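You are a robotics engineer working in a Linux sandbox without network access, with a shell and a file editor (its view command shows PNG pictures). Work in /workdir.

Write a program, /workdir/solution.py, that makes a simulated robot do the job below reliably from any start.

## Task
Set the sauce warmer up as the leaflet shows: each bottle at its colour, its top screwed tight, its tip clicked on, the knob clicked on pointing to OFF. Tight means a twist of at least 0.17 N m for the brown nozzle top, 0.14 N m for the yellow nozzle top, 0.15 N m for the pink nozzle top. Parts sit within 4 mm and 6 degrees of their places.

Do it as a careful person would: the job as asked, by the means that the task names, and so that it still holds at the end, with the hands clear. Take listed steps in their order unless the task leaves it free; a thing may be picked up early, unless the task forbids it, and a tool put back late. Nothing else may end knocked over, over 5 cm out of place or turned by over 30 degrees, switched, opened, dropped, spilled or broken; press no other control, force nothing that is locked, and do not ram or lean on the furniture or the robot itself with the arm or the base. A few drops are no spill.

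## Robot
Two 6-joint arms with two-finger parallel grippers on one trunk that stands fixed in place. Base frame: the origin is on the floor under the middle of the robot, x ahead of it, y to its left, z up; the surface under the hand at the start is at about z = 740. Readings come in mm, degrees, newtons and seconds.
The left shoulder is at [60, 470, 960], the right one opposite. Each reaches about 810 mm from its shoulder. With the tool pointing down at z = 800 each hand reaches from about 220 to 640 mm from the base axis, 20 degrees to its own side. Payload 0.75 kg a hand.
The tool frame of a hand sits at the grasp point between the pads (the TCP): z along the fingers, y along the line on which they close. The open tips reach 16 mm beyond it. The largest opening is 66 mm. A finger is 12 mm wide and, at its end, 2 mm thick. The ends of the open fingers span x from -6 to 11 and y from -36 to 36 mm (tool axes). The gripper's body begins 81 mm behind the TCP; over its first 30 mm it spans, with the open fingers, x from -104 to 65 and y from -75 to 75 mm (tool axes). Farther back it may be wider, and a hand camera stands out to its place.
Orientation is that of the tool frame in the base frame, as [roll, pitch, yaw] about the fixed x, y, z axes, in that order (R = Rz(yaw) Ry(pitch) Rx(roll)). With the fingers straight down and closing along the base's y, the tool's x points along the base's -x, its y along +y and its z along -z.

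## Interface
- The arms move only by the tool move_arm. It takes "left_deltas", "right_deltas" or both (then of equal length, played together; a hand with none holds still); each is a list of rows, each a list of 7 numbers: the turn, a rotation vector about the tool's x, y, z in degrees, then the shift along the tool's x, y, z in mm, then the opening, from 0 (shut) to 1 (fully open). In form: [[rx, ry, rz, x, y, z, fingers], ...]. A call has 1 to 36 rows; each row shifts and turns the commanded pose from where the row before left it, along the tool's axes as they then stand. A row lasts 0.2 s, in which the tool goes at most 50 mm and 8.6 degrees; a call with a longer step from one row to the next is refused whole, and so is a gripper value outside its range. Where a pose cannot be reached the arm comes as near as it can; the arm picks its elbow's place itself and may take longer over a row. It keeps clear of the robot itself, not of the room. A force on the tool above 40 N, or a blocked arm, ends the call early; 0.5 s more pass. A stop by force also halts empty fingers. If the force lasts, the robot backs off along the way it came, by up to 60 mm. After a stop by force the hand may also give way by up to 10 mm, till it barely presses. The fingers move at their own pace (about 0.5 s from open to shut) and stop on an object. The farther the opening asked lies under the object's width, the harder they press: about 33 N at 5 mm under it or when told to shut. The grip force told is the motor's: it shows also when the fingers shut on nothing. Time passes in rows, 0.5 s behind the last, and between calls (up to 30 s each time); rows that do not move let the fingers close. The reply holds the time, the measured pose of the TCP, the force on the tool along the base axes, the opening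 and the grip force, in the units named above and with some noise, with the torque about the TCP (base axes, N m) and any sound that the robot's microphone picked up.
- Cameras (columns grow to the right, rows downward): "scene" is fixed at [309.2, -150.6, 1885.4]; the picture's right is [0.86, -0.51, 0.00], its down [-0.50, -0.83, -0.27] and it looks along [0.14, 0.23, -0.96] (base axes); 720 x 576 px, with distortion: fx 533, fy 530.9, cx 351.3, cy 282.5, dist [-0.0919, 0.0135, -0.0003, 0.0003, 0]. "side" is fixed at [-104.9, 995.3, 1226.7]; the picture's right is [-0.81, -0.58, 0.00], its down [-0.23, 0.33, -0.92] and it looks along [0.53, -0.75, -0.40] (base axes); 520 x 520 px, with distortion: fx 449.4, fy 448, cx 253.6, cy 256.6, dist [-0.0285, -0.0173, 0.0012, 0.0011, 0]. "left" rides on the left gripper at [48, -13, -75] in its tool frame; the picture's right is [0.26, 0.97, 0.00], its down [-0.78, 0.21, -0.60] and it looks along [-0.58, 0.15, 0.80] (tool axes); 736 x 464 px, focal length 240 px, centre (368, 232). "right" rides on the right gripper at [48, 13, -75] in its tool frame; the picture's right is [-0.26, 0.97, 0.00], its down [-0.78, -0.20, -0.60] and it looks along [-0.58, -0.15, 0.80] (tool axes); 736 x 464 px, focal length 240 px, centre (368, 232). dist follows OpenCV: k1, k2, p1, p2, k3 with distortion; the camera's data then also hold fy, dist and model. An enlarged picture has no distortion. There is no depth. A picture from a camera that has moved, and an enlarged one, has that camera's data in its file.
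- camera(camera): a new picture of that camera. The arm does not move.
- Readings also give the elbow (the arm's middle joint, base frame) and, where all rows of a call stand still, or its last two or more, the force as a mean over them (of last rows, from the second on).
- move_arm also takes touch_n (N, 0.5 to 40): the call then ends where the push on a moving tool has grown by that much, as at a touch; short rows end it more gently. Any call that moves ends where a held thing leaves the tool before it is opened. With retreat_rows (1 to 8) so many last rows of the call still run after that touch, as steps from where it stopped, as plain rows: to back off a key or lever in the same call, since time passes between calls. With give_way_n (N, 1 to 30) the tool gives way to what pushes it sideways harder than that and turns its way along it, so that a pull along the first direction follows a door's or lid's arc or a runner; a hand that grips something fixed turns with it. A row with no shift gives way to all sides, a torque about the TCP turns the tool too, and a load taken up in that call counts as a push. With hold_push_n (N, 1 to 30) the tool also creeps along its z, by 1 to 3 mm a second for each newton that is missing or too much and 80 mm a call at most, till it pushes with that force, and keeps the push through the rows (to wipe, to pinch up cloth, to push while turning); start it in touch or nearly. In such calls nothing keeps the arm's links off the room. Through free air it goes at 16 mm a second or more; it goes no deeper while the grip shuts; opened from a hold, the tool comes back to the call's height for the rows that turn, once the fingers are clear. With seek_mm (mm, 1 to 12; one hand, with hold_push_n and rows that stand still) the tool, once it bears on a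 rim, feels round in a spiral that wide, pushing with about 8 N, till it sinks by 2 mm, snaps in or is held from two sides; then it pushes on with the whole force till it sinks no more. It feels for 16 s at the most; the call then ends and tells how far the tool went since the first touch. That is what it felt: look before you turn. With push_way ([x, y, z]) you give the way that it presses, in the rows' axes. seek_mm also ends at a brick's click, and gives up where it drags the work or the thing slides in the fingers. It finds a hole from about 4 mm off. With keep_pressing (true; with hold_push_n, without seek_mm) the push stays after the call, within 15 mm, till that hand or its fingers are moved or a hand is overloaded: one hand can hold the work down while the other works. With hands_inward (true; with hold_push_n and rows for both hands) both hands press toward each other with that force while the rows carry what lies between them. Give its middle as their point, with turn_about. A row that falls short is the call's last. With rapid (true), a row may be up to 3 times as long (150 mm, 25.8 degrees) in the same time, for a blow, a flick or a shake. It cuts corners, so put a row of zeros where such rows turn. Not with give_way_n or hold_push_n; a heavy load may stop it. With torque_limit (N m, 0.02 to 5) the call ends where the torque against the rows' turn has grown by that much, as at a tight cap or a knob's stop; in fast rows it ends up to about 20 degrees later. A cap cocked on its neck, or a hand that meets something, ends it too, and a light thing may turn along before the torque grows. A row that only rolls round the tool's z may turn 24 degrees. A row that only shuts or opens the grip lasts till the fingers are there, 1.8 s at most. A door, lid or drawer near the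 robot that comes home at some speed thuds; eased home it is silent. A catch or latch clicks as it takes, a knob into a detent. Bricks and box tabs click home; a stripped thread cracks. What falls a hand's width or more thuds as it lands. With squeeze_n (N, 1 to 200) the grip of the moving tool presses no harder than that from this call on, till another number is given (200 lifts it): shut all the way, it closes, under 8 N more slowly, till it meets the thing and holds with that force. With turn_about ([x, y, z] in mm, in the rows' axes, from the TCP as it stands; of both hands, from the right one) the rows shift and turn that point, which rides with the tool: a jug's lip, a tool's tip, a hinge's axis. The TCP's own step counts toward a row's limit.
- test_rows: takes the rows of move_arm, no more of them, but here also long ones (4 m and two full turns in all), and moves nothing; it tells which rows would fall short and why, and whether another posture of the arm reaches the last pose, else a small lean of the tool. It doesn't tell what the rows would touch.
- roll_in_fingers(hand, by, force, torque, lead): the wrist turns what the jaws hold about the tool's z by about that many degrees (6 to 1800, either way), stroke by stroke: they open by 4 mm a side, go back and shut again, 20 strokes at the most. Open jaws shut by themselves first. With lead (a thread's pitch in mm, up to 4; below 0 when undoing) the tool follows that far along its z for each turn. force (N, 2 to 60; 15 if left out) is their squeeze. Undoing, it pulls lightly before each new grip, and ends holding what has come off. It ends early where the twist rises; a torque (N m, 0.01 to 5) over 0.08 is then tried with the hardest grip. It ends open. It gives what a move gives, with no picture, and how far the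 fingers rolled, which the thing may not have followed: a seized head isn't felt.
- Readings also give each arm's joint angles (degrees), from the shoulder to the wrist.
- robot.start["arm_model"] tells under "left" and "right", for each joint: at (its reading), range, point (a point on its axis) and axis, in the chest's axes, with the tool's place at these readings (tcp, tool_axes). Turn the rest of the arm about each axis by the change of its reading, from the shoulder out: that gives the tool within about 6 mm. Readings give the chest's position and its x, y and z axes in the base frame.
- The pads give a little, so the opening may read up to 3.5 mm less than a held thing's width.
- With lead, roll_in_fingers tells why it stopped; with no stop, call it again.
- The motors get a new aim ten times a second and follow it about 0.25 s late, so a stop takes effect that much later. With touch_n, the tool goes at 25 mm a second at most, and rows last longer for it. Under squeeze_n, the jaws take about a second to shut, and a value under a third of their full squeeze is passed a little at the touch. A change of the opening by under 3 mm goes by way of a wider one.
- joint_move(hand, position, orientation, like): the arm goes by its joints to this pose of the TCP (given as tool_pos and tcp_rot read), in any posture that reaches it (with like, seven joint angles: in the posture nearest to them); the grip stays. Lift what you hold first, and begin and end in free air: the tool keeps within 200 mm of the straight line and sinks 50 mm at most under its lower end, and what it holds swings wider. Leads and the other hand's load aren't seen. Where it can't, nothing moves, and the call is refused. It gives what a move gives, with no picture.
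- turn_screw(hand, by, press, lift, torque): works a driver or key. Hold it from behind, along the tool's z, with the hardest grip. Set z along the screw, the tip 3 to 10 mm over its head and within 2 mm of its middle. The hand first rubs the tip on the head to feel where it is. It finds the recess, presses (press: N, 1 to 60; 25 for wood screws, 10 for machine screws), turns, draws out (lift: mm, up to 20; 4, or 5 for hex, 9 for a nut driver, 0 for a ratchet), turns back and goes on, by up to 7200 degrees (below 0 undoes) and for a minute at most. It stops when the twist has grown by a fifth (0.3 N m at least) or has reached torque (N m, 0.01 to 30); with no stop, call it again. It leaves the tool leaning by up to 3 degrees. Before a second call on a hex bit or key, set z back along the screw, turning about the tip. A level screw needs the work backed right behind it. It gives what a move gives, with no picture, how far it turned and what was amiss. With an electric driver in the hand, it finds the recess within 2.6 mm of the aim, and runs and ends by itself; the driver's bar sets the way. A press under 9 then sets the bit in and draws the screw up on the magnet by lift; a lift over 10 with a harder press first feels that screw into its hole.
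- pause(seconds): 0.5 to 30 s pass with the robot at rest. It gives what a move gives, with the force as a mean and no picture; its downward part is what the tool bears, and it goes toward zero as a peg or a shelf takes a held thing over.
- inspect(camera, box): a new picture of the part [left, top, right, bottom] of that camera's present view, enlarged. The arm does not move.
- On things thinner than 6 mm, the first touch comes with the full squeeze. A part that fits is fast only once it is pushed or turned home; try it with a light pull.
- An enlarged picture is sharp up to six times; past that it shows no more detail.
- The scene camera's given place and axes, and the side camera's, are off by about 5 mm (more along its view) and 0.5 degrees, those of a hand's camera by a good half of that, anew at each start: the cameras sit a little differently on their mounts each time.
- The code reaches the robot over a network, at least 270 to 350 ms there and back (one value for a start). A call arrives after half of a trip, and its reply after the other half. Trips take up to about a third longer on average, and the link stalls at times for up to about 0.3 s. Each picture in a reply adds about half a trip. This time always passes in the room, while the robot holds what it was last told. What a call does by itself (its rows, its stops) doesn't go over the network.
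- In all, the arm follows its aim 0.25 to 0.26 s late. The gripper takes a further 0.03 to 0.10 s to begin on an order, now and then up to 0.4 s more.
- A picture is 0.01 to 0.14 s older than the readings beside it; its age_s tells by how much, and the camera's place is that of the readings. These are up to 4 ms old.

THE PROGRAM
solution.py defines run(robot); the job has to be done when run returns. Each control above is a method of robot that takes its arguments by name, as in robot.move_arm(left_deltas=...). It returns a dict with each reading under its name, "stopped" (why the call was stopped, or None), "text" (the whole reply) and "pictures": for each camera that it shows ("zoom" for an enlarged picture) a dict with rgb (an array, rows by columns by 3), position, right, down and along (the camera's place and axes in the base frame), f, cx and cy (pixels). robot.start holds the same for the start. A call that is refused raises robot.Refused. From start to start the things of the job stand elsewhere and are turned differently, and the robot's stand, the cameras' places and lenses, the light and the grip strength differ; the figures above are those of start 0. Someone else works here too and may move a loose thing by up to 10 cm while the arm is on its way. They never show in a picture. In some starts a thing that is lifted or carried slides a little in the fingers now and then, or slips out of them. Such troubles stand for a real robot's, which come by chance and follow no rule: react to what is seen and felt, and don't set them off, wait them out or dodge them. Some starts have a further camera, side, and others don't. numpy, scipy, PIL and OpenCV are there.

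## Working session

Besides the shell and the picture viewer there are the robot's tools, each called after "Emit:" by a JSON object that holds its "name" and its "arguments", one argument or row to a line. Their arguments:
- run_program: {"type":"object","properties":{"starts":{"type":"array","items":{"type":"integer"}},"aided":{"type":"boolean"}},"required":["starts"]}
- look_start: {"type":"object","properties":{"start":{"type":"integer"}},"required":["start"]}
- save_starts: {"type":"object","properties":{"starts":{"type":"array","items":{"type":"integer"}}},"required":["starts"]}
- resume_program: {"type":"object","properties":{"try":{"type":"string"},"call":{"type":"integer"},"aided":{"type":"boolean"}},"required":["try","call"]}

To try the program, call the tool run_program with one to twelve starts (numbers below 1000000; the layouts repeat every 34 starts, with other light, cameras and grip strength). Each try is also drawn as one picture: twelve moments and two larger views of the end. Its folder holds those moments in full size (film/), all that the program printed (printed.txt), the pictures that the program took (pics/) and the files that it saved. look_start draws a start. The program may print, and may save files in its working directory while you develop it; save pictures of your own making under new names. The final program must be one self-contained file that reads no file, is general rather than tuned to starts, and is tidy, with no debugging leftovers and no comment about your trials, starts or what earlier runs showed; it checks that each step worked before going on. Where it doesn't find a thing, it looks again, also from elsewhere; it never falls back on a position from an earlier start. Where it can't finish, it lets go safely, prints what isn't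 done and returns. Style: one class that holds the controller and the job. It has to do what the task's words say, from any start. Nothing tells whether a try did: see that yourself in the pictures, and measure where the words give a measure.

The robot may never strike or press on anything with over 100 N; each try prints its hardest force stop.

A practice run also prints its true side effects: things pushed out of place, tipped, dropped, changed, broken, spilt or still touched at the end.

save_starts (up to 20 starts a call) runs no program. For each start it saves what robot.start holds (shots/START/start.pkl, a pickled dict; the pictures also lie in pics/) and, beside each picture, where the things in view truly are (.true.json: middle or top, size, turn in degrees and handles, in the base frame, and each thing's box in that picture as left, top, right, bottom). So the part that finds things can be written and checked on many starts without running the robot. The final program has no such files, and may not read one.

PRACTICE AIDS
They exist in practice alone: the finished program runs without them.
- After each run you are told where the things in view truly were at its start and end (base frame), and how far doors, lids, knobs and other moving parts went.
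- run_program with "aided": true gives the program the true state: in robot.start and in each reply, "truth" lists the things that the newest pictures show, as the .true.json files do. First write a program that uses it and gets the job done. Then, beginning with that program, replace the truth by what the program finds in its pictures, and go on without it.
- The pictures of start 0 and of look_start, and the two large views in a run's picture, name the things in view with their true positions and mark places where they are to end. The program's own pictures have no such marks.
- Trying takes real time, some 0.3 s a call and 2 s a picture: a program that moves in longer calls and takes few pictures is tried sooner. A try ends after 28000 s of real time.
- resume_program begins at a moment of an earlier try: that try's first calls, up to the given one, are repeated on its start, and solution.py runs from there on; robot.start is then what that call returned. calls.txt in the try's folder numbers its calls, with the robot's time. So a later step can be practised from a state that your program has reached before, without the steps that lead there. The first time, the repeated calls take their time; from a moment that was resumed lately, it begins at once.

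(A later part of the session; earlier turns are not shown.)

```bash
cd /workdir && cat src/d_see.py src/e_ctrl.py
```

```text
from c_parts import *  #DEV


# ----------------------------------------------------------------------------------------------
# Pictures
# ----------------------------------------------------------------------------------------------
def make_view(picture, white):
    axes = np.c_[picture["right"], picture["down"], picture["along"]]
    return SimpleNamespace(image=picture["rgb"].astype(np.float32) / np.float32(white),
                           f=float(picture["f"]), fy=float(picture.get("fy", picture["f"])),
                           cx=float(picture["cx"]) - 0.5, cy=float(picture["cy"]) - 0.5,
                           dist=[float(k) for k in picture.get("dist", ())][:2], layers={},
                           told=pose(picture["position"], Rotation.from_matrix(axes).as_matrix()))


def white_of(picture):
    """The colour cast of a camera, from the bright and nearly grey pixels of a whole picture."""
    pixels = picture["rgb"].reshape(-1, 3).astype(float) + 1
    pixels = pixels[(pixels.min(1) > 0.55 * pixels.max(1)) & (pixels.max(1) < 248)]
    pixels = pixels[pixels[:, 1] >= np.percentile(pixels[:, 1], 75)]
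    return np.median(pixels / pixels[:, :1], axis=0)


def project(view, points):
    """Pixels of points given in the camera's frame; what lies behind it falls far outside."""
    depth = np.maximum(points[..., 2], 1.0)
    x, y = points[..., 0] / depth, points[..., 1] / depth
    if view.dist:
        r2 = np.minimum(x * x + y * y, 1.5)
        gain = 1 + r2 * (view.dist[0] + view.dist[1] * r2)
        x, y = x * gain, y * gain
    return np.stack([view.f * x + view.cx, view.fy * y + view.cy], axis=-1)


def sample(image, pixels):
    return cv2.remap(image, pixels.astype(np.float32, copy=False), None, cv2.INTER_LINEAR)


def nudged(T, step, about):
    """T after a turn step[:3] about the point `about` and a shift step[3:], in its own axes."""
    R = rot(step[:3])
    return T @ pose(about + step[3:] - R @ about, R)


def step_to(T, other, about):
    """The step that nudges T onto another pose."""
    change = inv(T) @ other
    return np.r_[rotvec(change[:3, :3]), apply(change, about) - about]


def visible_edges(view, body, T, blockers):
    """The body's edge samples that the picture shows. T and the blockers' poses are in the
    camera's frame. Gives the points, their pixels and outward normals there, and the silhouette."""
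    eye = inv(T)[:3, 3]
    points, tangents, outward, seen, silhouette = outline_from(body, eye)
    placed = apply(T, points)
    pixels = project(view, placed)
    seen = seen & ~hidden(body, points, eye, -0.3)
    whole = max(seen.sum(), 1)
    seen &= np.all((pixels > 3) & (pixels < np.array(view.image.shape[1::-1]) - 4), axis=1)
    for other, where, margin in blockers:
        back = inv(where)
        seen[seen] = ~hidden(other, apply(back, placed[seen]), back[:3, 3], margin)
    along = unit(project(view, apply(T, points + 0.1 * tangents)) - pixels)
    lengths = np.linalg.norm(np.cross(tangents, unit(eye - points)), axis=1)
    normals = along[:, ::-1] * [1, -1]
    away = project(view, apply(T, points + 0.1 * outward)) - pixels
    normals *= np.where(np.sum(normals * away, axis=1) < 0, -1, 1)[:, None]
    return SimpleNamespace(points=points[seen], tangents=tangents[seen], pixels=pixels[seen],
                           normals=normals[seen], silhouette=silhouette[seen], lengths=lengths[seen],
                           index=np.flatnonzero(seen),  #DEV
                           share=seen.sum() / whole)


def contrast(change, brightness):
    """How strong a colour change is, with a change of hue counting more than one of shade."""
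    relative = change / (brightness + 25)
    shade = relative.mean(-1, keepdims=True)
    return np.sqrt(shade[..., 0] ** 2 + 3 * np.sum((relative - shade) ** 2, axis=-1))


def edge_peaks(view, seen, reach, stride):
    """Places (pixels along the normal) and strengths of the picture's edges near each sample."""
    steps = np.arange(-math.ceil(reach / stride) - 3, math.ceil(reach / stride) + 4) * stride
    pixels = seen.pixels[:, None] + steps[:, None] * seen.normals[:, None]
    side = (seen.normals[:, ::-1] * [stride, -stride])[:, None]
    colours = sum(sample(view.image, pixels + k * side) for k in (-1.5, -0.5, 0.5, 1.5)) / 4
    change = colours[:, 2:] - colours[:, :-2]
    strength = contrast(change, cv2.blur(colours, (5, 1))[:, 1:-1])[:, 1:-1]
    size = contrast(change, colours.mean(1, keepdims=True))
    before, here, after = size[:, :-2], size[:, 1:-1], size[:, 2:]
    peak = (here > before) & (here >= after)
    shift = 0.5 * (after - before) / np.maximum(2 * here - before - after, 1e-6)
    inside = np.all((pixels > 2) & (pixels < np.array(view.image.shape[1::-1]) - 3), axis=2)
    strength = strength ** 2 / (strength ** 2 + 0.07 ** 2) * (0.7 + np.minimum(strength, 0.3))
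    return steps[2:-2] + np.where(peak, shift, 0) * stride, strength * (peak & inside[:, 2:-2])


def fit_edges(view, body, T, spread, reach, blockers=(), prior=None):
    """Fits the body's pose in the camera's frame to the picture's edges, starting from T.
    spread: six likely steps away from prior, as columns; reach: how far to look (mm).
    Gives the pose, what the picture tells of it (information matrix) and the share of edges met."""
    prior, stiffness = T if prior is None else prior, np.linalg.inv(spread @ spread.T)
    scale = view.f / max(apply(T, body.middle)[2], 40.0)
    stride = float(np.clip(scale / 6, 1, 2))
    fine = max(0.7, 0.17 * scale)
    result = SimpleNamespace(pose=T, information=np.zeros((6, 6)), support=0.0, share=0.0)
    for width in np.geomspace(max(reach * scale / 2, 2 * fine), fine, 4):
        seen = visible_edges(view, body, T, blockers)
        if len(seen.points) < 12:
            return result
        places, strengths = edge_peaks(view, seen, 2.5 * width + 2, stride)
        rows = np.arange(len(places))
        for _ in range(4):
            def offsets(step):
                pixels = project(view, apply(nudged(T, step, body.middle), seen.points))
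                return np.sum((pixels - seen.pixels) * seen.normals, axis=1)
            now = offsets(np.zeros(6))
            J = np.stack([(offsets(step) - now) * 1e4 for step in np.eye(6) * 1e-4], axis=1)
            likely = strengths * np.exp(-0.5 * ((places - now[:, None]) / width) ** 2)
            best = likely.argmax(1)
            weights = likely[rows, best] * seen.lengths
            information = J.T @ (J * weights[:, None]) / (2 * width) ** 2
            pull = J.T @ (weights * (places[rows, best] - now)) / (2 * width) ** 2
            pull += stiffness @ step_to(T, prior, body.middle)
            T = nudged(T, np.linalg.solve(information + stiffness, pull), body.middle)
    return SimpleNamespace(pose=T, information=information, support=weights.sum() / seen.lengths.sum(),
                           seen=seen, weights=weights / seen.lengths, found=seen.pixels + seen.normals * places[rows, best][:, None],  #DEV
                           share=seen.share)


def edge_field(image, blur):
    """For each pixel the direction of the edges near it, as the cosine and sine of twice the angle;
    a clean edge gives about 1."""
    smooth = cv2.GaussianBlur(image, (0, 0), 0.7)
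    slopes = []
    for dx in (1, 0):
        relative = cv2.Sobel(smooth, cv2.CV_32F, dx, 1 - dx, scale=0.25) / (smooth + 25)
        shade = relative.mean(2, keepdims=True)
        slopes.append(0.58 * shade + 1.7 * (relative - shade))
    gx, gy = slopes
    field = np.dstack([np.sum(gx * gx - gy * gy, axis=2), np.sum(2 * gx * gy, axis=2)])
    size = np.linalg.norm(field, axis=2)
    field /= (cv2.dilate(size, np.ones((3, 3))) + 0.06 ** 2)[..., None]
    return cv2.GaussianBlur(field, (0, 0), blur) * math.hypot(blur, 1)


def placed_at(poses, points):
    """Points under many poses at once: poses x points x 3."""
    poses = poses.astype(np.float32)
    return np.float32(points) @ poses[:, :3, :3].transpose(0, 2, 1) + poses[:, None, :3, 3]


def edge_match(view, field, poses, points, tangents):
    """How well each edge sample meets an edge of the picture, under each pose; also its pixel."""
    pixels = project(view, placed_at(poses, points))
    along = project(view, placed_at(poses, points + tangents)) - pixels
    x, y = along[..., 0], along[..., 1]
    found = sample(field, pixels)
    match = (found[..., 0] * (y * y - x * x) - found[..., 1] * 2 * x * y) / (x * x + y * y + 1e-9)
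    return np.clip(match, -0.3, 1), pixels


def reduced(view, factor):
    """The same view with a smaller picture."""
    if factor >= 1:
        return view
    image = cv2.resize(view.image, None, fx=factor, fy=factor, interpolation=cv2.INTER_AREA)
    return SimpleNamespace(**{**vars(view), "image": image, "f": view.f * factor,
                              "fy": view.fy * factor, "cx": (view.cx + 0.5) * factor - 0.5,
                              "cy": (view.cy + 0.5) * factor - 0.5})


def colour_map(image, colour):
    """How much each pixel looks like a part of this colour, from 0 to 1."""
    hue, saturation, value = cv2.split(cv2.cvtColor(image + 3, cv2.COLOR_RGB2HSV))
    if colour == "black":
        coarse = cv2.resize(value, (32, 24), interpolation=cv2.INTER_AREA)
        around = cv2.resize(cv2.dilate(coarse, np.ones((5, 5))), value.shape[::-1])
        return np.clip((0.72 - value / around) / 0.2, 0, 1) * np.clip((0.28 - saturation) / 0.12, 0, 1)
    middle, width, pale = {"red": (3, 11, 0.2), "brown": (16, 13, 0.1), "yellow": (39, 14, 0.18),
                           "pink": (-19, 14, 0.15)}[colour]
    hue = wrap(hue, 360)
    off = np.abs(hue - middle)
    if colour in ("yellow", "pink"):                # where red is burnt out, the true hue is redder
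        off = np.where(image[..., 0] > 240, np.minimum(off, np.abs(0.6 * hue - middle)), off)
    return np.clip((width - off) / 5, 0, 1) * np.clip((saturation - pale) / 0.15, 0, 1)


def layer(view, zoom, what):
    """The view reduced by about `zoom`, and its edge field (what = None) or a colour's map."""
    step = int(np.clip(round(-2 * math.log2(zoom)), 0, 8))
    if (step, "view") not in view.layers:
        view.layers[step, "view"] = reduced(view, 2 ** (-step / 2))
    small = view.layers[step, "view"]
    if (step, what) not in view.layers:
        view.layers[step, what] = (colour_map(small.image, what) if what
                                   else edge_field(small.image, 1.0))
    return small, view.layers[step, what]


def free_mask(view, blockers):
    """1 where none of the blockers (poses in the camera's frame) covers the picture."""
    mask = np.ones(view.image.shape[:2], np.float32)
    for body, where, _ in blockers:
        for solid in body.solids:
            pixels = np.clip(project(view, apply(where, solid)), -2e4, 2e4).astype(np.int32)
            cv2.fillConvexPoly(mask, cv2.convexHull(pixels), 0)
    return cv2.erode(mask, np.ones((9, 9)))


def rate(view, name, poses, step, blockers=None):
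    """How well the part fits the picture at each pose (camera's frame, about `step` mm apart), and
    how much of it is in view. With blockers the poses lie close together and what hides the part
    is allowed for; without, they may lie anywhere on the table."""
    body, colour = shape_of(name), colour_of(name)
    core, ring = body.core, body.ring
    if blockers is None:
        eye = [400, 0, 500] if body.profile.size else [0, -300, 3000]
        points, tangents, _, seen, silhouette = outline_from(body, np.array(eye, float))
        seen = np.flatnonzero(silhouette if body.profile.size else seen)
        seen = seen[::math.ceil(len(seen) / (16 if body.profile.size else 48))]
        points, tangents, share = points[seen], tangents[seen], 1.0
        depth = np.percentile(np.linalg.norm(poses[:, :3, 3], axis=1), 20) * 0.8
    else:
        T = poses[len(poses) // 2]
        seen = visible_edges(view, body, T, blockers)
        points, tangents, share = seen.points, seen.tangents, seen.share
        depth = max(apply(T, body.middle)[2], 60)
        if len(points) < 10:
            return np.zeros(len(poses)), np.zeros(len(poses))
    zoom = 1.6 * depth / (step * view.f)
    small, field = layer(view, zoom, None)
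    free = cv2.resize(view.free, small.image.shape[1::-1], interpolation=cv2.INTER_AREA)
    match, pixels = edge_match(small, field, poses, points, tangents)
    shown = sample(free, pixels)
    score = np.sum(match * shown, axis=1) / (shown.sum(1) + 2)
    if colour:
        pixels = project(small, placed_at(poses, np.vstack([core, ring])))
        clear = sample(free, pixels)
        tone = sample(layer(view, zoom, colour)[1], pixels) * clear
        inner, outer = (tone[:, part].sum(1) / (clear[:, part].sum(1) + 0.3)
                        for part in (slice(len(core)), slice(len(core), None)))
        weight = 0.55 if body.profile.size else 0.25
        score = (1 - weight) * score + weight * (inner - 0.7 * outer)
    return score, shown.mean(1) * share


def fit_part(view, name, T, spread, blockers):
    """Fits a part that lies within about twice `spread` of T, from the starts that look best."""
    body = shape_of(name)
    steps = np.random.default_rng(0).normal(size=(2001, 6)) @ spread.T
    steps[1000] = 0
    poses = np.tile(np.eye(4), (len(steps), 1, 1))
    poses[:, :3, :3] = Rotation.from_rotvec(steps[:, :3]).as_matrix()
    poses[:, :3, 3] = body.middle + steps[:, 3:] - poses[:, :3, :3] @ body.middle
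    poses = T @ poses
    step = np.abs(spread[3:]).max() / 3
    starts = np.argsort(-rate(view, name, poses, step, blockers)[0])[[0, 1, 3, 8]]
    fits = [fit_edges(view, body, poses[k], spread, 1 + step, blockers, T) for k in (1000, *starts)]
    return max(fits, key=lambda fit: fit.support
               - 0.01 * np.sum(np.linalg.solve(spread, step_to(T, fit.pose, body.middle)) ** 2))


def pointing(view, T):
    """The knob's pose, turned round if its white mark lies on the other half of the bar."""
    mark = grid((-0.6, 0.6), (5, 7, 9, 11), (26,))
    ahead, behind = (sample(view.image, project(view, apply(T, mark * [1, s, 1]))[None]).mean()
                     for s in (1, -1))
    return T if ahead > behind else T @ pose(rotation=rot_z(math.pi))


def other_colour(view, name, T):
    """Whether what stands at T shows another of the three colours than this part's."""
    if colour_of(name) not in COLOURS:
        return False
    pixels = sample(view.image, project(view, apply(T, shape_of(name).core))[None])
    tones = {colour: colour_map(pixels, colour).mean() for colour in COLOURS}
    return max(tones.values()) > tones[colour_of(name)] + 0.5


def upright(places):
    """Poses on the table from rows of x, y and yaw."""
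    poses = np.tile(np.eye(4, dtype=np.float32), (len(places), 1, 1))
    poses[:, :2, 3], poses[:, 2, 3] = places[:, :2], TABLE
    poses[:, 0, 0] = poses[:, 1, 1] = np.cos(places[:, 2])
    poses[:, 1, 0] = np.sin(places[:, 2])
    poses[:, 0, 1] = -poses[:, 1, 0]
    return poses
from d_see import *  #DEV


# ----------------------------------------------------------------------------------------------
# The controller and the job
# ----------------------------------------------------------------------------------------------
MOST_EXTRA = np.radians([0.4, 1.5, 1.2, 0.6, 0.8, 0.6])
YIELD = np.radians([0, 0.4, 0.3, 4.0, 1.4, 0]) / 1000        # a joint's give under 1 N mm
STAND_FRONT, STAND_TOP, WALL = 180.0, 835.0, 850.0
TABLE_AREA = ((225, 800), (-560, 800))
PARK = {"left": pose([270, 520, 1090], tool_down(0)), "right": pose([270, -470, 1090], tool_down(0))}
PARTS = (["pan", "plate"] + [f"{colour} {kind}" for kind in ("bottle", "top", "tip")
                             for colour in COLOURS] + ["knob"])
LOOK_GAP = {"pan": 22, "plate": 25, "bottle": 20, "top": 70, "tip": 45, "knob": 50}
TRIALS = [rot_z(k * 137.5 * DEG)[:, 0] * 1.1 * math.sqrt(k) for k in range(6)]
SPIRAL = np.array([rot_z(k * 45 * DEG)[:, 0] * (1 + k / 8) for k in range(64)]).reshape(4, 16, 3)
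TWIST, TWIST_MARGIN = 7.5 * DEG, 0.05                         # a row of a stroke; N m over tight
STROKE_OPENING = 52.0


class SauceWarmerJob:
    """Finds the parts, corrects the arms' readings by what the cameras see, and assembles."""

    def __init__(self, robot):
        self.robot = robot
        self.reading = robot.start
        self.white = {camera: white_of(p) for camera, p in robot.start["pictures"].items()}
        self.offsets = {hand: np.zeros(6) for hand in HANDS}        # true less read joint angles
        self.mounts = {camera: np.zeros(6) for camera in HANDS + ("scene",)}
        self.aim = {hand: None for hand in HANDS}                   # the commanded pose, if known
        self.ways = {hand: np.zeros(6) for hand in HANDS}           # how each joint last turned
        self.extra = {hand: np.zeros((2, 6)) for hand in HANDS}     # lag learnt, back and forth
        self.jaws = {hand: FULL_OPENING for hand in HANDS}          # the opening asked for
        self.where = {}                                             # part: its pose
        self.held = {}                                              # hand: (part, pose in the tool)
        self.heard = ""                                             # the sounds since last cleared
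        self.holes = {}                                             # colour: its hole, from -1 to 1
        self.missed = []                                            # (part, place where it wasn't)
        self.fitted = []                                            # parts in the warmer
        self.turned = {}                                            # top not yet tight: its turn
        self.home = None                                            # the warmer's place, while aside
        self.retrying = False

    # ------------------------------------------------------------------ readings and plain moves
    def joints(self, hand):
        """The arm's true joint angles."""
        read = np.radians(self.reading[hand + "_joint angles"])[[0, 1, 3, 4, 5, 6]]
        read *= [-1, 1, 1, -1, 1, -1] if hand == "left" else 1
        J = jacobian(hand, read)[:3]
        miss = self.reading[hand + "_tool_pos"] - forward(hand, read)[:3, 3]
        return read + J.T @ np.linalg.solve(J @ J.T + 1e3 * np.eye(3), miss) + self.offsets[hand]

    def tool(self, hand):
        return forward(hand, self.joints(hand))

    def opening(self, hand):
        return self.reading[hand + "_opening"]

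    def command(self, hand, q, push=0.0):
        """The pose to command for true joint angles and a downward push (N): the joints sag, trail
        by their friction and give under the load."""
        _, _, points = forward(hand, q, True)
        out = np.linalg.norm((points[3] - points[0])[:2])
        sag = np.radians([0, -0.003 * out, -0.25, 0, 0, 0])
        friction = np.radians([0.1, 0.2 + 0.0018 * out, 0.35, 0.1, 0.18, 0.18])
        ways, (back, forth) = self.ways[hand], self.extra[hand]
        lag = sag + ways * friction + ((1 - ways) * back + (1 + ways) * forth) / 2
        return forward(hand, q - self.offsets[hand] + lag - push * YIELD * jacobian(hand, q)[2])

    def relax(self, hand):
        """Commands the pose that holds the arm where it is, which ends any push."""
        self.ways[hand][:] = 0
        aim = self.command(hand, self.joints(hand))
        angles = Rotation.from_matrix(aim[:3, :3]).as_euler("xyz", degrees=True)
        try:
            self.reading = self.robot.joint_move(hand=hand, position=aim[:3, 3].tolist(),
                                                 orientation=angles.tolist(),
                                                 like=self.reading[hand + "_joint angles"])
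            self.aim[hand] = aim
        except self.robot.Refused as refusal:  #DEV
            self.trace("   NOTE relax refused", refusal)  #DEV
#KEEP        except self.robot.Refused:
            if self.aim[hand] is None:
                self.aim[hand] = forward(hand, self.joints(hand) - self.offsets[hand])

    def send(self, hand, steps, **options):
        """Plays steps (a turn in degrees and a shift, in the tool's axes); tells why it stopped."""
        rows = [[float(v) for v in step] + [self.jaws[hand] / FULL_OPENING] for step in steps]
        for first in range(0, len(rows), 36):
            self.reading = self.robot.move_arm(**{hand + "_deltas": rows[first:first + 36]}, **options)
            self.heard += " ".join(line for line in self.reading["text"].splitlines()
                                   if line.startswith("heard"))
            self.noted(hand)  #DEV
            if self.reading["stopped"]:
                break
        if self.reading["stopped"] or "hold_push_n" in options or "out of reach" in self.reading["text"]:
            self.aim[hand] = None
        elif self.aim[hand] is not None:
            for row in rows:
                self.aim[hand] = self.aim[hand] @ pose(row[3:6], rot(np.radians(row[:3])))
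        return self.reading["stopped"]

    def follow(self, hand, path, rest=2, learn=0.0, push=0.0, **options):
        """Moves through joint angles, a row each; `learn` takes that share of the miss to heart."""
        if self.aim[hand] is None:
            self.relax(hand)
        before, aim, steps = self.joints(hand), self.aim[hand], []
        for q, force in zip(path, np.broadcast_to(push, len(path))):
            turning = np.clip(np.abs(q - before) / (0.04 * DEG) - 0.5, 0, 1)
            self.ways[hand] += (np.sign(q - before) - self.ways[hand]) * turning
            step = inv(aim) @ self.command(hand, q, force)
            turn, shift = rotvec(step[:3, :3]), step[:3, 3]
            count = int(max(np.linalg.norm(turn) / (8.5 * DEG), np.linalg.norm(shift) / 49)) + 1
            steps += [np.r_[turn / DEG, rot(-turn * k / count) @ shift] / count for k in range(count)]
            before, aim = q, aim @ step
        stopped = self.send(hand, steps + [np.zeros(6)] * rest, **options)
        if self.aim[hand] is not None:
            shares = np.clip(1 + np.outer((-1, 1), self.ways[hand]), 0, 1)
            self.extra[hand] = np.clip(self.extra[hand] + learn * shares * (before - self.joints(hand)),
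                                       -MOST_EXTRA, MOST_EXTRA)
        return stopped

    def set_jaws(self, hand, opening, **options):
        self.jaws[hand] = min(opening, FULL_OPENING)
        self.send(hand, np.zeros((3, 6)), **options)

    @staticmethod
    def straight(hand, start, goal, count):
        """Joint angles along the straight line between two poses (None where out of reach)."""
        turn = rotvec(start[:3, :3].T @ goal[:3, :3])
        return [inverse(hand, pose(start[:3, 3] + s * (goal[:3, 3] - start[:3, 3]),
                                   start[:3, :3] @ rot(s * turn)))
                for s in np.arange(1, count + 1) / count]

    def glide(self, hand, goal, pace=12.0, **options):
        """Moves the tool straight to a pose, `pace` mm a row."""
        start = self.tool(hand)
        step = inv(start) @ goal
        length = max(np.linalg.norm(step[:3, 3]), 150 * np.linalg.norm(rotvec(step[:3, :3])))
        path = self.straight(hand, start, goal, int(length / pace) + 1)
        stopped = self.follow(hand, [q for q in path if q is not None], **options)
        if stopped:
            raise RuntimeError(f"the {hand} arm was {stopped}")

    def settle(self, hand, goal, within=0.7, height=2.0, tries=5):
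        """Corrects the tool's pose until it reads right, leaving small errors to the light joints."""
        for attempt in range(tries + 1):
            q = self.joints(hand)
            now = forward(hand, q)
            miss = np.r_[goal[:3, 3] - now[:3, 3], rotvec(goal[:3, :3] @ now[:3, :3].T)]
            self.trace("settle", miss[:3], miss[3:] / DEG)  #DEV
            level_right = abs(miss[2]) < height and np.linalg.norm(miss[3:]) < (0.6 + within / 2) * DEG
            if (level_right and np.linalg.norm(miss[:2]) < within) or attempt == tries:
                break
            weights = np.r_[3, 3, 0.6, [2 / DEG] * 3]
            moving = [0, 3, 4, 5] if level_right and np.linalg.norm(miss[:2]) < 2.5 else list(range(6))
            J = jacobian(hand, q)[:, moving] * weights[:, None]
            q[moving] += np.linalg.solve(J.T @ J + np.eye(len(moving)) * (0.3 / DEG) ** 2,
                                         J.T @ (miss * weights))
            if self.follow(hand, [q], learn=0.7):
                break
        return np.linalg.norm(miss[:2])

    # ------------------------------------------------------------------ clear paths
    def reach(self, hand, T, bend=28.0):
        """Joint angles for a pose that lies well within the arm's range, else None."""
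        q = inverse(hand, T)
        if q is None or q[2] - UPPER_BEND < bend * DEG or q[4] < 14 * DEG:
            return None
        read = q - self.offsets[hand]
        return q if np.all((read > JOINT_LOW) & (read < JOINT_HIGH)) else None

    def arm_balls(self, hand, q, opening, load=None):
        """Balls round the arm, the hand and its load (a part and its pose in the tool)."""
        T, _, points = forward(hand, q, True)
        balls = hand_balls(opening)
        if load:
            body = shape_of(load[0])
            skin = apply(load[1], np.vstack([body.corners[::2], body.edges[::4, :3]]))
            balls = np.vstack([balls, np.c_[skin, np.ones(len(skin))]])
        forearm = points[2] + np.outer(np.linspace(0, 0.9, 7), points[3] - points[2])
        return np.vstack([np.c_[apply(T, balls[:, :3]), balls[:, 3]], np.c_[forearm, np.full(7, 34)]])

    def clearance(self, balls, ignore=(), where=None):
        """The least gap between balls and the things round them, the table's top aside."""
        points, radii = balls[:, :3], balls[:, 3]
        gap = np.min(np.minimum(np.maximum(points[:, 0] - STAND_FRONT, points[:, 2] - STAND_TOP),
                                WALL - points[:, 0]) - radii)
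        for name, T in (where or self.where).items():
            if name not in ignore:
                body = shape_of(name)
                local = (points - T[:3, 3]) @ T[:3, :3]
                near = np.linalg.norm(local - body.middle, axis=1) - radii - body.bound < min(gap, 60)
                if near.any():
                    gap = min(gap, np.min(distance(body, local[near]) - radii[near]))
        return min(gap, 60.0)

    def raised(self, hand, T, height):
        """The pose lifted to a height, and drawn in toward the shoulder as far as that needs."""
        inward = unit((SHOULDER[hand] - T[:3, 3]) * [1, 1, 0])
        for pull in range(0, 300, 10):
            lifted = shifted(T, UP * max(height - T[2, 3], 0) + inward * pull)
            if height <= T[2, 3] or self.reach(hand, lifted, 20) is not None:
                return lifted
        return T

    def route(self, hand, goal):
        """Joint angles up, across and down to the goal, no higher than it takes to keep clear."""
        start = self.tool(hand)
        opening = max(self.jaws[hand], self.opening(hand))

        def gap_at(q):
            return self.clearance(self.arm_balls(hand, q, opening, self.held.get(hand)))

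        ends = [(T[:3, 3], gap_at(q)) for T, q in ((start, self.joints(hand)),
                                                   (goal, inverse(hand, goal)))]
        best = (-np.inf, None)
        for height in np.arange(min(start[2, 3], goal[2, 3]), 1200, 30):
            first, last = self.raised(hand, start, height), self.raised(hand, goal, height)
            up, down = (self.straight(hand, a, b, int(np.linalg.norm((a - b)[:3, 3]) / 15) + 1)
                        for a, b in ((start, first), (last, goal)))
            if any(q is None for q in up + down):
                continue
            across = inverse(hand, last) - up[-1]
            count = int(np.max(np.abs(across) * [600, 600, 400, 200, 200, 120]) / 15) + 1
            path = up + [up[-1] + across * k / count for k in range(1, count + 1)] + down
            worst = 0.0
            for q in path:
                at = forward(hand, q)[:3, 3]
                wanted = min([25.0] + [min(gap, 8) - 1 + 0.3 * np.linalg.norm((at - end)[:2])
                                       for end, gap in ends])
                worst = min(worst, gap_at(q) - wanted)
                if worst <= best[0]:
                    break
            best = max(best, (worst, path), key=lambda pair: pair[0])
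            if worst >= 0:
                break
        if best[0] < -15:
            raise RuntimeError(f"the {hand} arm has no clear way")
        return np.array([self.joints(hand)] + best[1])

    def travel(self, hand, goal, pace=42.0):
        """Takes the tool to a pose by a clear route, starting and stopping gently."""
        other = HANDS[hand == "left"]
        if goal is not PARK[hand] and np.linalg.norm((self.tool(other) - PARK[other])[:3, 3]) > 60:
            self.travel(other, PARK[other])
        path = self.route(hand, goal)
        poses = [forward(hand, q) for q in path]
        rows = np.cumsum([0] + [max(np.linalg.norm((a - b)[:3, 3]) / pace, 1e-6,
                                    np.linalg.norm(rotvec(a[:3, :3].T @ b[:3, :3])) / (8.2 * DEG))
                                for a, b in zip(poses, poses[1:])])
        count = math.ceil(rows[-1]) + 3
        speeds = np.minimum(1, np.minimum(np.arange(1, count + 1) / 3, np.arange(count, 0, -1) / 4) ** 1.3)
        times = np.cumsum(speeds) / speeds.sum() * rows[-1]
        stopped = self.follow(hand, np.array([np.interp(times, rows, angles) for angles in path.T]).T)
        if stopped:
            raise RuntimeError(f"the {hand} arm was {stopped}")
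```

```bash
cd /workdir && cat src/f_look.py
```

```text
from e_ctrl import *  #DEV
class SauceWarmerJob(SauceWarmerJob):  #DEV

    # ------------------------------------------------------------------ looking
    def look(self, camera, around=None):
        """A new view; `around` (points in the base frame) asks for an enlarged one of them."""
        if around is None:
            picture = self.robot.camera(camera=camera)["pictures"][camera]
        else:
            whole = make_view(self.robot.start["pictures"][camera], 1)
            whole.camera, whole.read = camera, self.joints(camera) - self.offsets[camera]
            size = np.array(whole.image.shape[1::-1])
            pixels = np.clip(project(whole, apply(inv(self.eye(whole)), around)), 0, size)
            half = size / 2 * np.clip(np.max((np.ptp(pixels, axis=0) + 24) / size), 1 / 5, 0.95)
            middle = np.clip((pixels.min(0) + pixels.max(0)) / 2, half, size - half)
            box = [int(v) for v in np.r_[middle - half, middle + half]]
            picture = self.robot.inspect(camera=camera, box=box)["pictures"]["zoom"]
        view = make_view(picture, self.white[camera])
        view.camera, view.read = camera, None
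        if camera in HANDS:
            view.read = inverse(camera, view.told @ inv(MOUNT[camera]))
            view.fingers = fingers_shape(self.opening(camera))
        view.free = free_mask(view, self.own_fingers(view))
        return view

    def mount(self, camera):
        return nudged(MOUNT[camera], self.mounts[camera], np.zeros(3))

    def eye(self, view):
        """Where the camera truly was."""
        if view.camera in HANDS:
            return forward(view.camera, view.read + self.offsets[view.camera]) @ self.mount(view.camera)
        return nudged(view.told, self.mounts[view.camera], np.zeros(3))

    def own_fingers(self, view):
        return [(view.fingers, inv(self.mount(view.camera)), 1.5)] if view.camera in HANDS else []

    def blockers(self, view, name):
        """All that may hide a part in this view, in the camera's frame."""
        back = inv(self.eye(view))
        found = self.own_fingers(view)
        found += [(shape_of(other), back @ T, -0.5 if other in self.fitted + ["housing"] else 1.5)
                  for other, T in self.where.items() if other != name]
        if self.held.get(view.camera, (name,))[0] != name:
            other, grip = self.held[view.camera]
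            found.append((shape_of(other), inv(self.mount(view.camera)) @ grip, 1.5))
        return found

    def rate_places(self, name, views, places, step, exact):
        """How well the part, standing at each place (x, y, yaw), fits all the views together."""
        total, weights = np.zeros(len(places)), np.zeros(len(places))
        for view in views:
            eye = self.eye(view)
            blockers = self.blockers(view, name) if exact else None
            if shape_of(name).profile.size and not exact:
                places = np.c_[places[:, :2], np.arctan2(*(eye[:2, 3] - places[:, :2]).T[::-1])]
            poses = np.float32(inv(eye)) @ upright(places)
            pixels = project(view, placed_at(poses, shape_of(name).middle[None])[:, 0])
            inside = np.abs(pixels / view.image.shape[1::-1] - 0.5).max(1) < 0.6
            inside = np.flatnonzero(inside | (exact and inside.any()))
            for first in range(0, len(inside), 8000):
                some = inside[first:first + 8000]
                score, shown = rate(view, name, poses[some], step, blockers)
                total[some] += score * shown ** 2
                weights[some] += shown ** 2
        return total / (weights + 0.15 + 0.04 * len(views))

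    def search(self, name, views, area=TABLE_AREA):
        """The likeliest pose of a part that stands on the table within an area, and its score."""
        body = shape_of(name)
        step = float(np.clip(body.radius / 3.5, 4, 12 if body.radius > 150 else 10))
        turn = 1.3 * step / body.radius
        yaws = [0.0] if body.profile.size else np.arange(0, body.period, turn)
        if name == "leaflet":
            yaws = np.arange(-120 * DEG, -60 * DEG, turn)
        places = np.stack(np.meshgrid(*(np.arange(*span, step) for span in area), yaws), -1).reshape(-1, 3)
        for other, T in self.where.items():
            if other != name and other not in self.fitted:
                feet = apply(inv(T), level(places, TABLE))
                span = np.abs(shape_of(other).corners).max(0) * (0.8 if shape_of(other).profile.size else 1)
                places = places[np.any(np.abs(feet) > span, axis=1)]
        misses = np.zeros(len(places))
        for other, place in self.missed:
            misses += (other == name) & (np.linalg.norm(places[:, :2] - place[:2], axis=1) < 2.5 * step)
        places = places[misses < 2]
        scores = self.rate_places(name, views, places, step, False)
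        near = np.linspace(-1, 1, 7)
        turns = (np.arange(-15, 16) * 12 * DEG if name == "knob"
                 else near * turn if body.period else [0.0])
        best = (0.0, None)
        for _ in range(6):
            place = places[scores.argmax()]
            same = np.linalg.norm(places[:, :2] - place[:2], axis=1) < 3 * step
            scores[same & (np.abs(wrap(places[:, 2] - place[2], body.period or 1)) < 3 * turn)] = -1
            close = place + grid(near * step, near * step, turns)
            rated = self.rate_places(name, views, close, step / 2.5, True)
            if rated.max() > best[0]:
                best = (float(rated.max()), upright(close)[rated.argmax()].astype(float))
        self.trace("search", name, round(best[0], 2), best[1])  #DEV
        return best

    # ------------------------------------------------------------------ survey and calibration
    def calibrate(self, sightings, fingers):
        """Finds the joints' offsets, the cameras' mounts and the parts' places that agree best with
        the sightings (view, part, its fit) and with where each hand's camera sees its fingers."""
        names = sorted({name for _, name, _ in sightings})
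        places = {name: self.where[name] for name in names}
        noise = np.diag(np.r_[[0.15 * DEG] * 3, [0.5] * 3] ** 2)

        def root(information):
            values, vectors = np.linalg.eigh(np.linalg.solve(np.eye(6) + information @ noise, information))
            return (vectors * np.sqrt(np.maximum(values, 0))).T

        roots = [root(fit.information) for _, _, fit in sightings]
        finger_roots = {hand: 3 * root(fit.information) for hand, fit in fingers.items()}
        offset = np.radians([1.2, 0.6, 0.8, 3, 1.5, 3])
        mount = np.r_[[0.2 * DEG] * 3, [2.5] * 3]
        scale = np.r_[offset, offset, mount, mount, [0.4 * DEG] * 3, 4, 4, 8,
                      np.tile([0.3, 30, 30], len(names))]

        def misfit(fit, expected, about):
            D = inv(fit.pose) @ expected
            return np.r_[(D[[2, 0, 1], [1, 2, 0]] - D[[1, 2, 0], [2, 0, 1]]) / 2, apply(D, about) - about]

        def residuals(x):
            values = x * scale
            self.offsets = dict(zip(HANDS, values[:12].reshape(2, 6)))
            self.mounts = dict(zip(HANDS + ("scene",), values[12:30].reshape(3, 6)))
            for name, (yaw, dx, dy) in zip(names, values[30:].reshape(-1, 3)):
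                turn = rot_z(yaw if shape_of(name).period else 0)
                self.where[name] = places[name] @ pose([dx, dy, 0], turn)
            backs = {id(view): view for view, _, _ in sightings}
            backs = {key: inv(self.eye(view)) for key, view in backs.items()}
            misses = [R @ misfit(fit, backs[id(view)] @ self.where[name], shape_of(name).middle)
                      for R, (view, name, fit) in zip(roots, sightings)]
            misses += [finger_roots[hand] @ misfit(fit, inv(self.mount(hand)), fit.about)
                       for hand, fit in fingers.items()]
            misses = np.array(misses)
            sizes = np.sum(misses ** 2, axis=1, keepdims=True) / 9 + 1e-9
            return np.r_[(misses * np.sqrt(np.log1p(sizes) / sizes)).ravel(), x]

        start = np.concatenate(list(self.offsets.values()) + list(self.mounts.values())
                               + [np.zeros(3 * len(names))]) / scale
        result = least_squares(residuals, start, method="lm", max_nfev=25 * len(start), ftol=1e-4)
        residuals(result.x)
        self.trace("calibrate", len(sightings), round(result.cost, 1), *[np.degrees(v) for v in self.offsets.values()], *[v[3:] for v in self.mounts.values()])  #DEV

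    def fit_fingers(self, views):
        """Where the open fingers stand in a hand's camera: they alone stay sharp in the mean picture."""
        view = SimpleNamespace(**{**vars(views[0]), "image": sum(v.image for v in views) / len(views)})
        nominal = inv(MOUNT[view.camera])
        fits = [fit_edges(view, view.fingers, nominal @ pose(shift), np.diag([0.25 * DEG] * 3 + [4] * 3),
                          6, prior=nominal) for shift in grid((-3, 0, 3), (-3, 0, 3), (0,))]
        fit = max(fits, key=lambda f: f.support)
        fit.about = view.fingers.middle
        back = nominal @ inv(fit.pose)
        self.mounts[view.camera] = np.r_[rotvec(back[:3, :3]), back[:3, 3]]
        self.trace("fingers", view.camera, fit.support, back[:3, 3])  #DEV
        return fit

    def first_sighting(self, view):
        """Finds the housing in the view of a hand whose true turn isn't known yet."""
        tool = forward(view.camera, view.read)
        turns = Rotation.from_rotvec(grid(*[np.arange(-9, 9.1, 1.2) * DEG] * 2, np.arange(-9, 10, 1.5) * DEG))
        poses = np.tile(np.eye(4), (len(turns), 1, 1))
        poses[:, :3, :3] = turns.as_matrix()
        poses[len(poses) // 2] = np.eye(4)
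        poses = inv(self.mount(view.camera)) @ poses @ (inv(tool) @ self.where["housing"])
        score, shown = rate(view, "housing", poses, 7, self.own_fingers(view))
        fits = [fit_edges(view, SHAPES["housing"], poses[k], np.diag([0.05] * 3 + [15] * 3), 7,
                          self.own_fingers(view)) for k in np.argsort(-score * shown ** 0.3)[:16:2]]
        return max(fits, key=lambda f: f.support)

    def sightings(self, views, names, reach):
        found = []
        for view, name in itertools.product(views, names):
            T = inv(self.eye(view)) @ self.where[name]
            if T[2, 3] > 50 and shape_of(name).radius * view.f > 7 * np.linalg.norm(T[:3, 3]):
                fit = fit_edges(view, shape_of(name), T, np.diag([0.3 * DEG] * 3 + [1] * 3) * reach,
                                reach, self.blockers(view, name))
                if fit.support > 0.5 and fit.share > 0.5:
                    found.append((view, name, fit))
        return found

    def vantage(self, hand, point, distance_from, swing=0.0, lowest=0.0):
        """A clear pose from which the hand's camera sees a point, as nearly from above as may be."""
        heading = math.atan2(*(point - SHOULDER[hand])[1::-1])
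        for back, tilt in itertools.product(distance_from + np.arange(0, 400, 50), range(0, 56, 8)):
            R = tool_down(heading + swing, tilt * DEG, heading)
            T = pose(point - back * R[:, 2], R)
            q = self.reach(hand, T, 35)
            if (q is not None and T[2, 3] > lowest
                    and self.clearance(self.arm_balls(hand, q, FULL_OPENING, self.held.get(hand))) > 25):
                return T
        raise RuntimeError(f"the {hand} hand finds no place to look from")

    def tour(self, hand, shift=(0, 0, 0)):
        """Views of the hand's half of the table."""
        side = 1 if hand == "left" else -1
        views = []
        for x, y, z, heading, tilt in ((330, 20, 1030, -25, 0), (400, 0, 1060, -5, 24),
                                       (490, 130, 1070, -75, 14), (430, 250, 1070, 0, 26),
                                       (480, 340, 1050, 50, 4), (340, 290, 1030, 0, 0)):
            y += 70 + (110 if hand == "left" and y > 200 else 0)
            self.travel(hand, pose(np.array([x, side * y, z]) + shift,
                                   tool_down(side * heading * DEG, tilt * DEG)))
            views.append(self.look(hand))
        return views

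    def read_labels(self, views):
        """Gives each colour the hole behind its label."""
        tones = np.zeros((3, 3))
        for view, hole in itertools.product(views, (-1, 0, 1)):
            label = grid(-35 + HOLE_PITCH * hole + np.arange(-30, 31, 4), (-57, -53, -49), (83.7,))
            pixels = project(view, apply(inv(self.eye(view)) @ self.where["housing"], label))[None]
            tones[hole + 1] += [np.mean(colour_map(sample(view.image, pixels), colour)
                                        * sample(view.free, pixels)) for colour in COLOURS]
        order = max(itertools.permutations(range(3)), key=lambda holes: tones[holes, range(3)].sum())
        self.holes = {colour: hole - 1 for colour, hole in zip(COLOURS, order)}
        self.trace("labels", tones, self.holes)  #DEV

    def survey(self):
        """Finds all parts, and with them the errors of the arms' readings and the cameras' mounts."""
        for hand in HANDS:
            self.travel(hand, PARK[hand])
        for outward in (0, 90, 180):
            views = [self.look("scene")]
            score, housing = self.search("housing", views)
            if score > 0.25:
                break
            for hand, side in zip(HANDS, (1, -1)):
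                self.glide(hand, shifted(PARK[hand], (0, side * (outward + 90), 0)), 30)
        else:
            raise RuntimeError("the warmer is nowhere to be seen")
        self.where = {"housing": housing}
        fingers, first = {}, self.sightings(views, ["housing"], 6)
        for hand in HANDS[::-1]:
            own = []
            for swing, back in ((-30, 230), (25, 260)):
                self.travel(hand, self.vantage(hand, apply(housing, [0, 0, 84]), back, swing * DEG, 1020))
                own.append(self.look(hand))
            own += self.tour(hand)
            fingers[hand] = self.fit_fingers(own)
            for view in own:
                view.free = free_mask(view, self.own_fingers(view))
            fits = [(view, "housing", self.first_sighting(view)) for view in own[:4]]
            self.trace("first", hand, np.array([[f.support, f.share] for _, _, f in fits]).ravel())  #DEV
            first += [entry for entry in fits if entry[2].support > 0.5 and entry[2].share > 0.4]
            views += own
        self.calibrate(first, fingers)
        large = ["leaflet", "plate", "pan"] + [f"{colour} bottle" for colour in COLOURS[::-1]]
        middling = [f"{colour} top" for colour in COLOURS[::-1]] + ["knob"]
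        for names, reach in ((large, 7), (middling, 4), ([f"{c} tip" for c in COLOURS[::-1]], 0)):
            for name in names:
                score, T = self.search(name, views)
                if score > 0.25:
                    self.where[name] = T
            if reach:
                self.calibrate(self.sightings(views, list(self.where), reach), fingers)
        self.read_labels(views)
        self.views = views  #DEV
```

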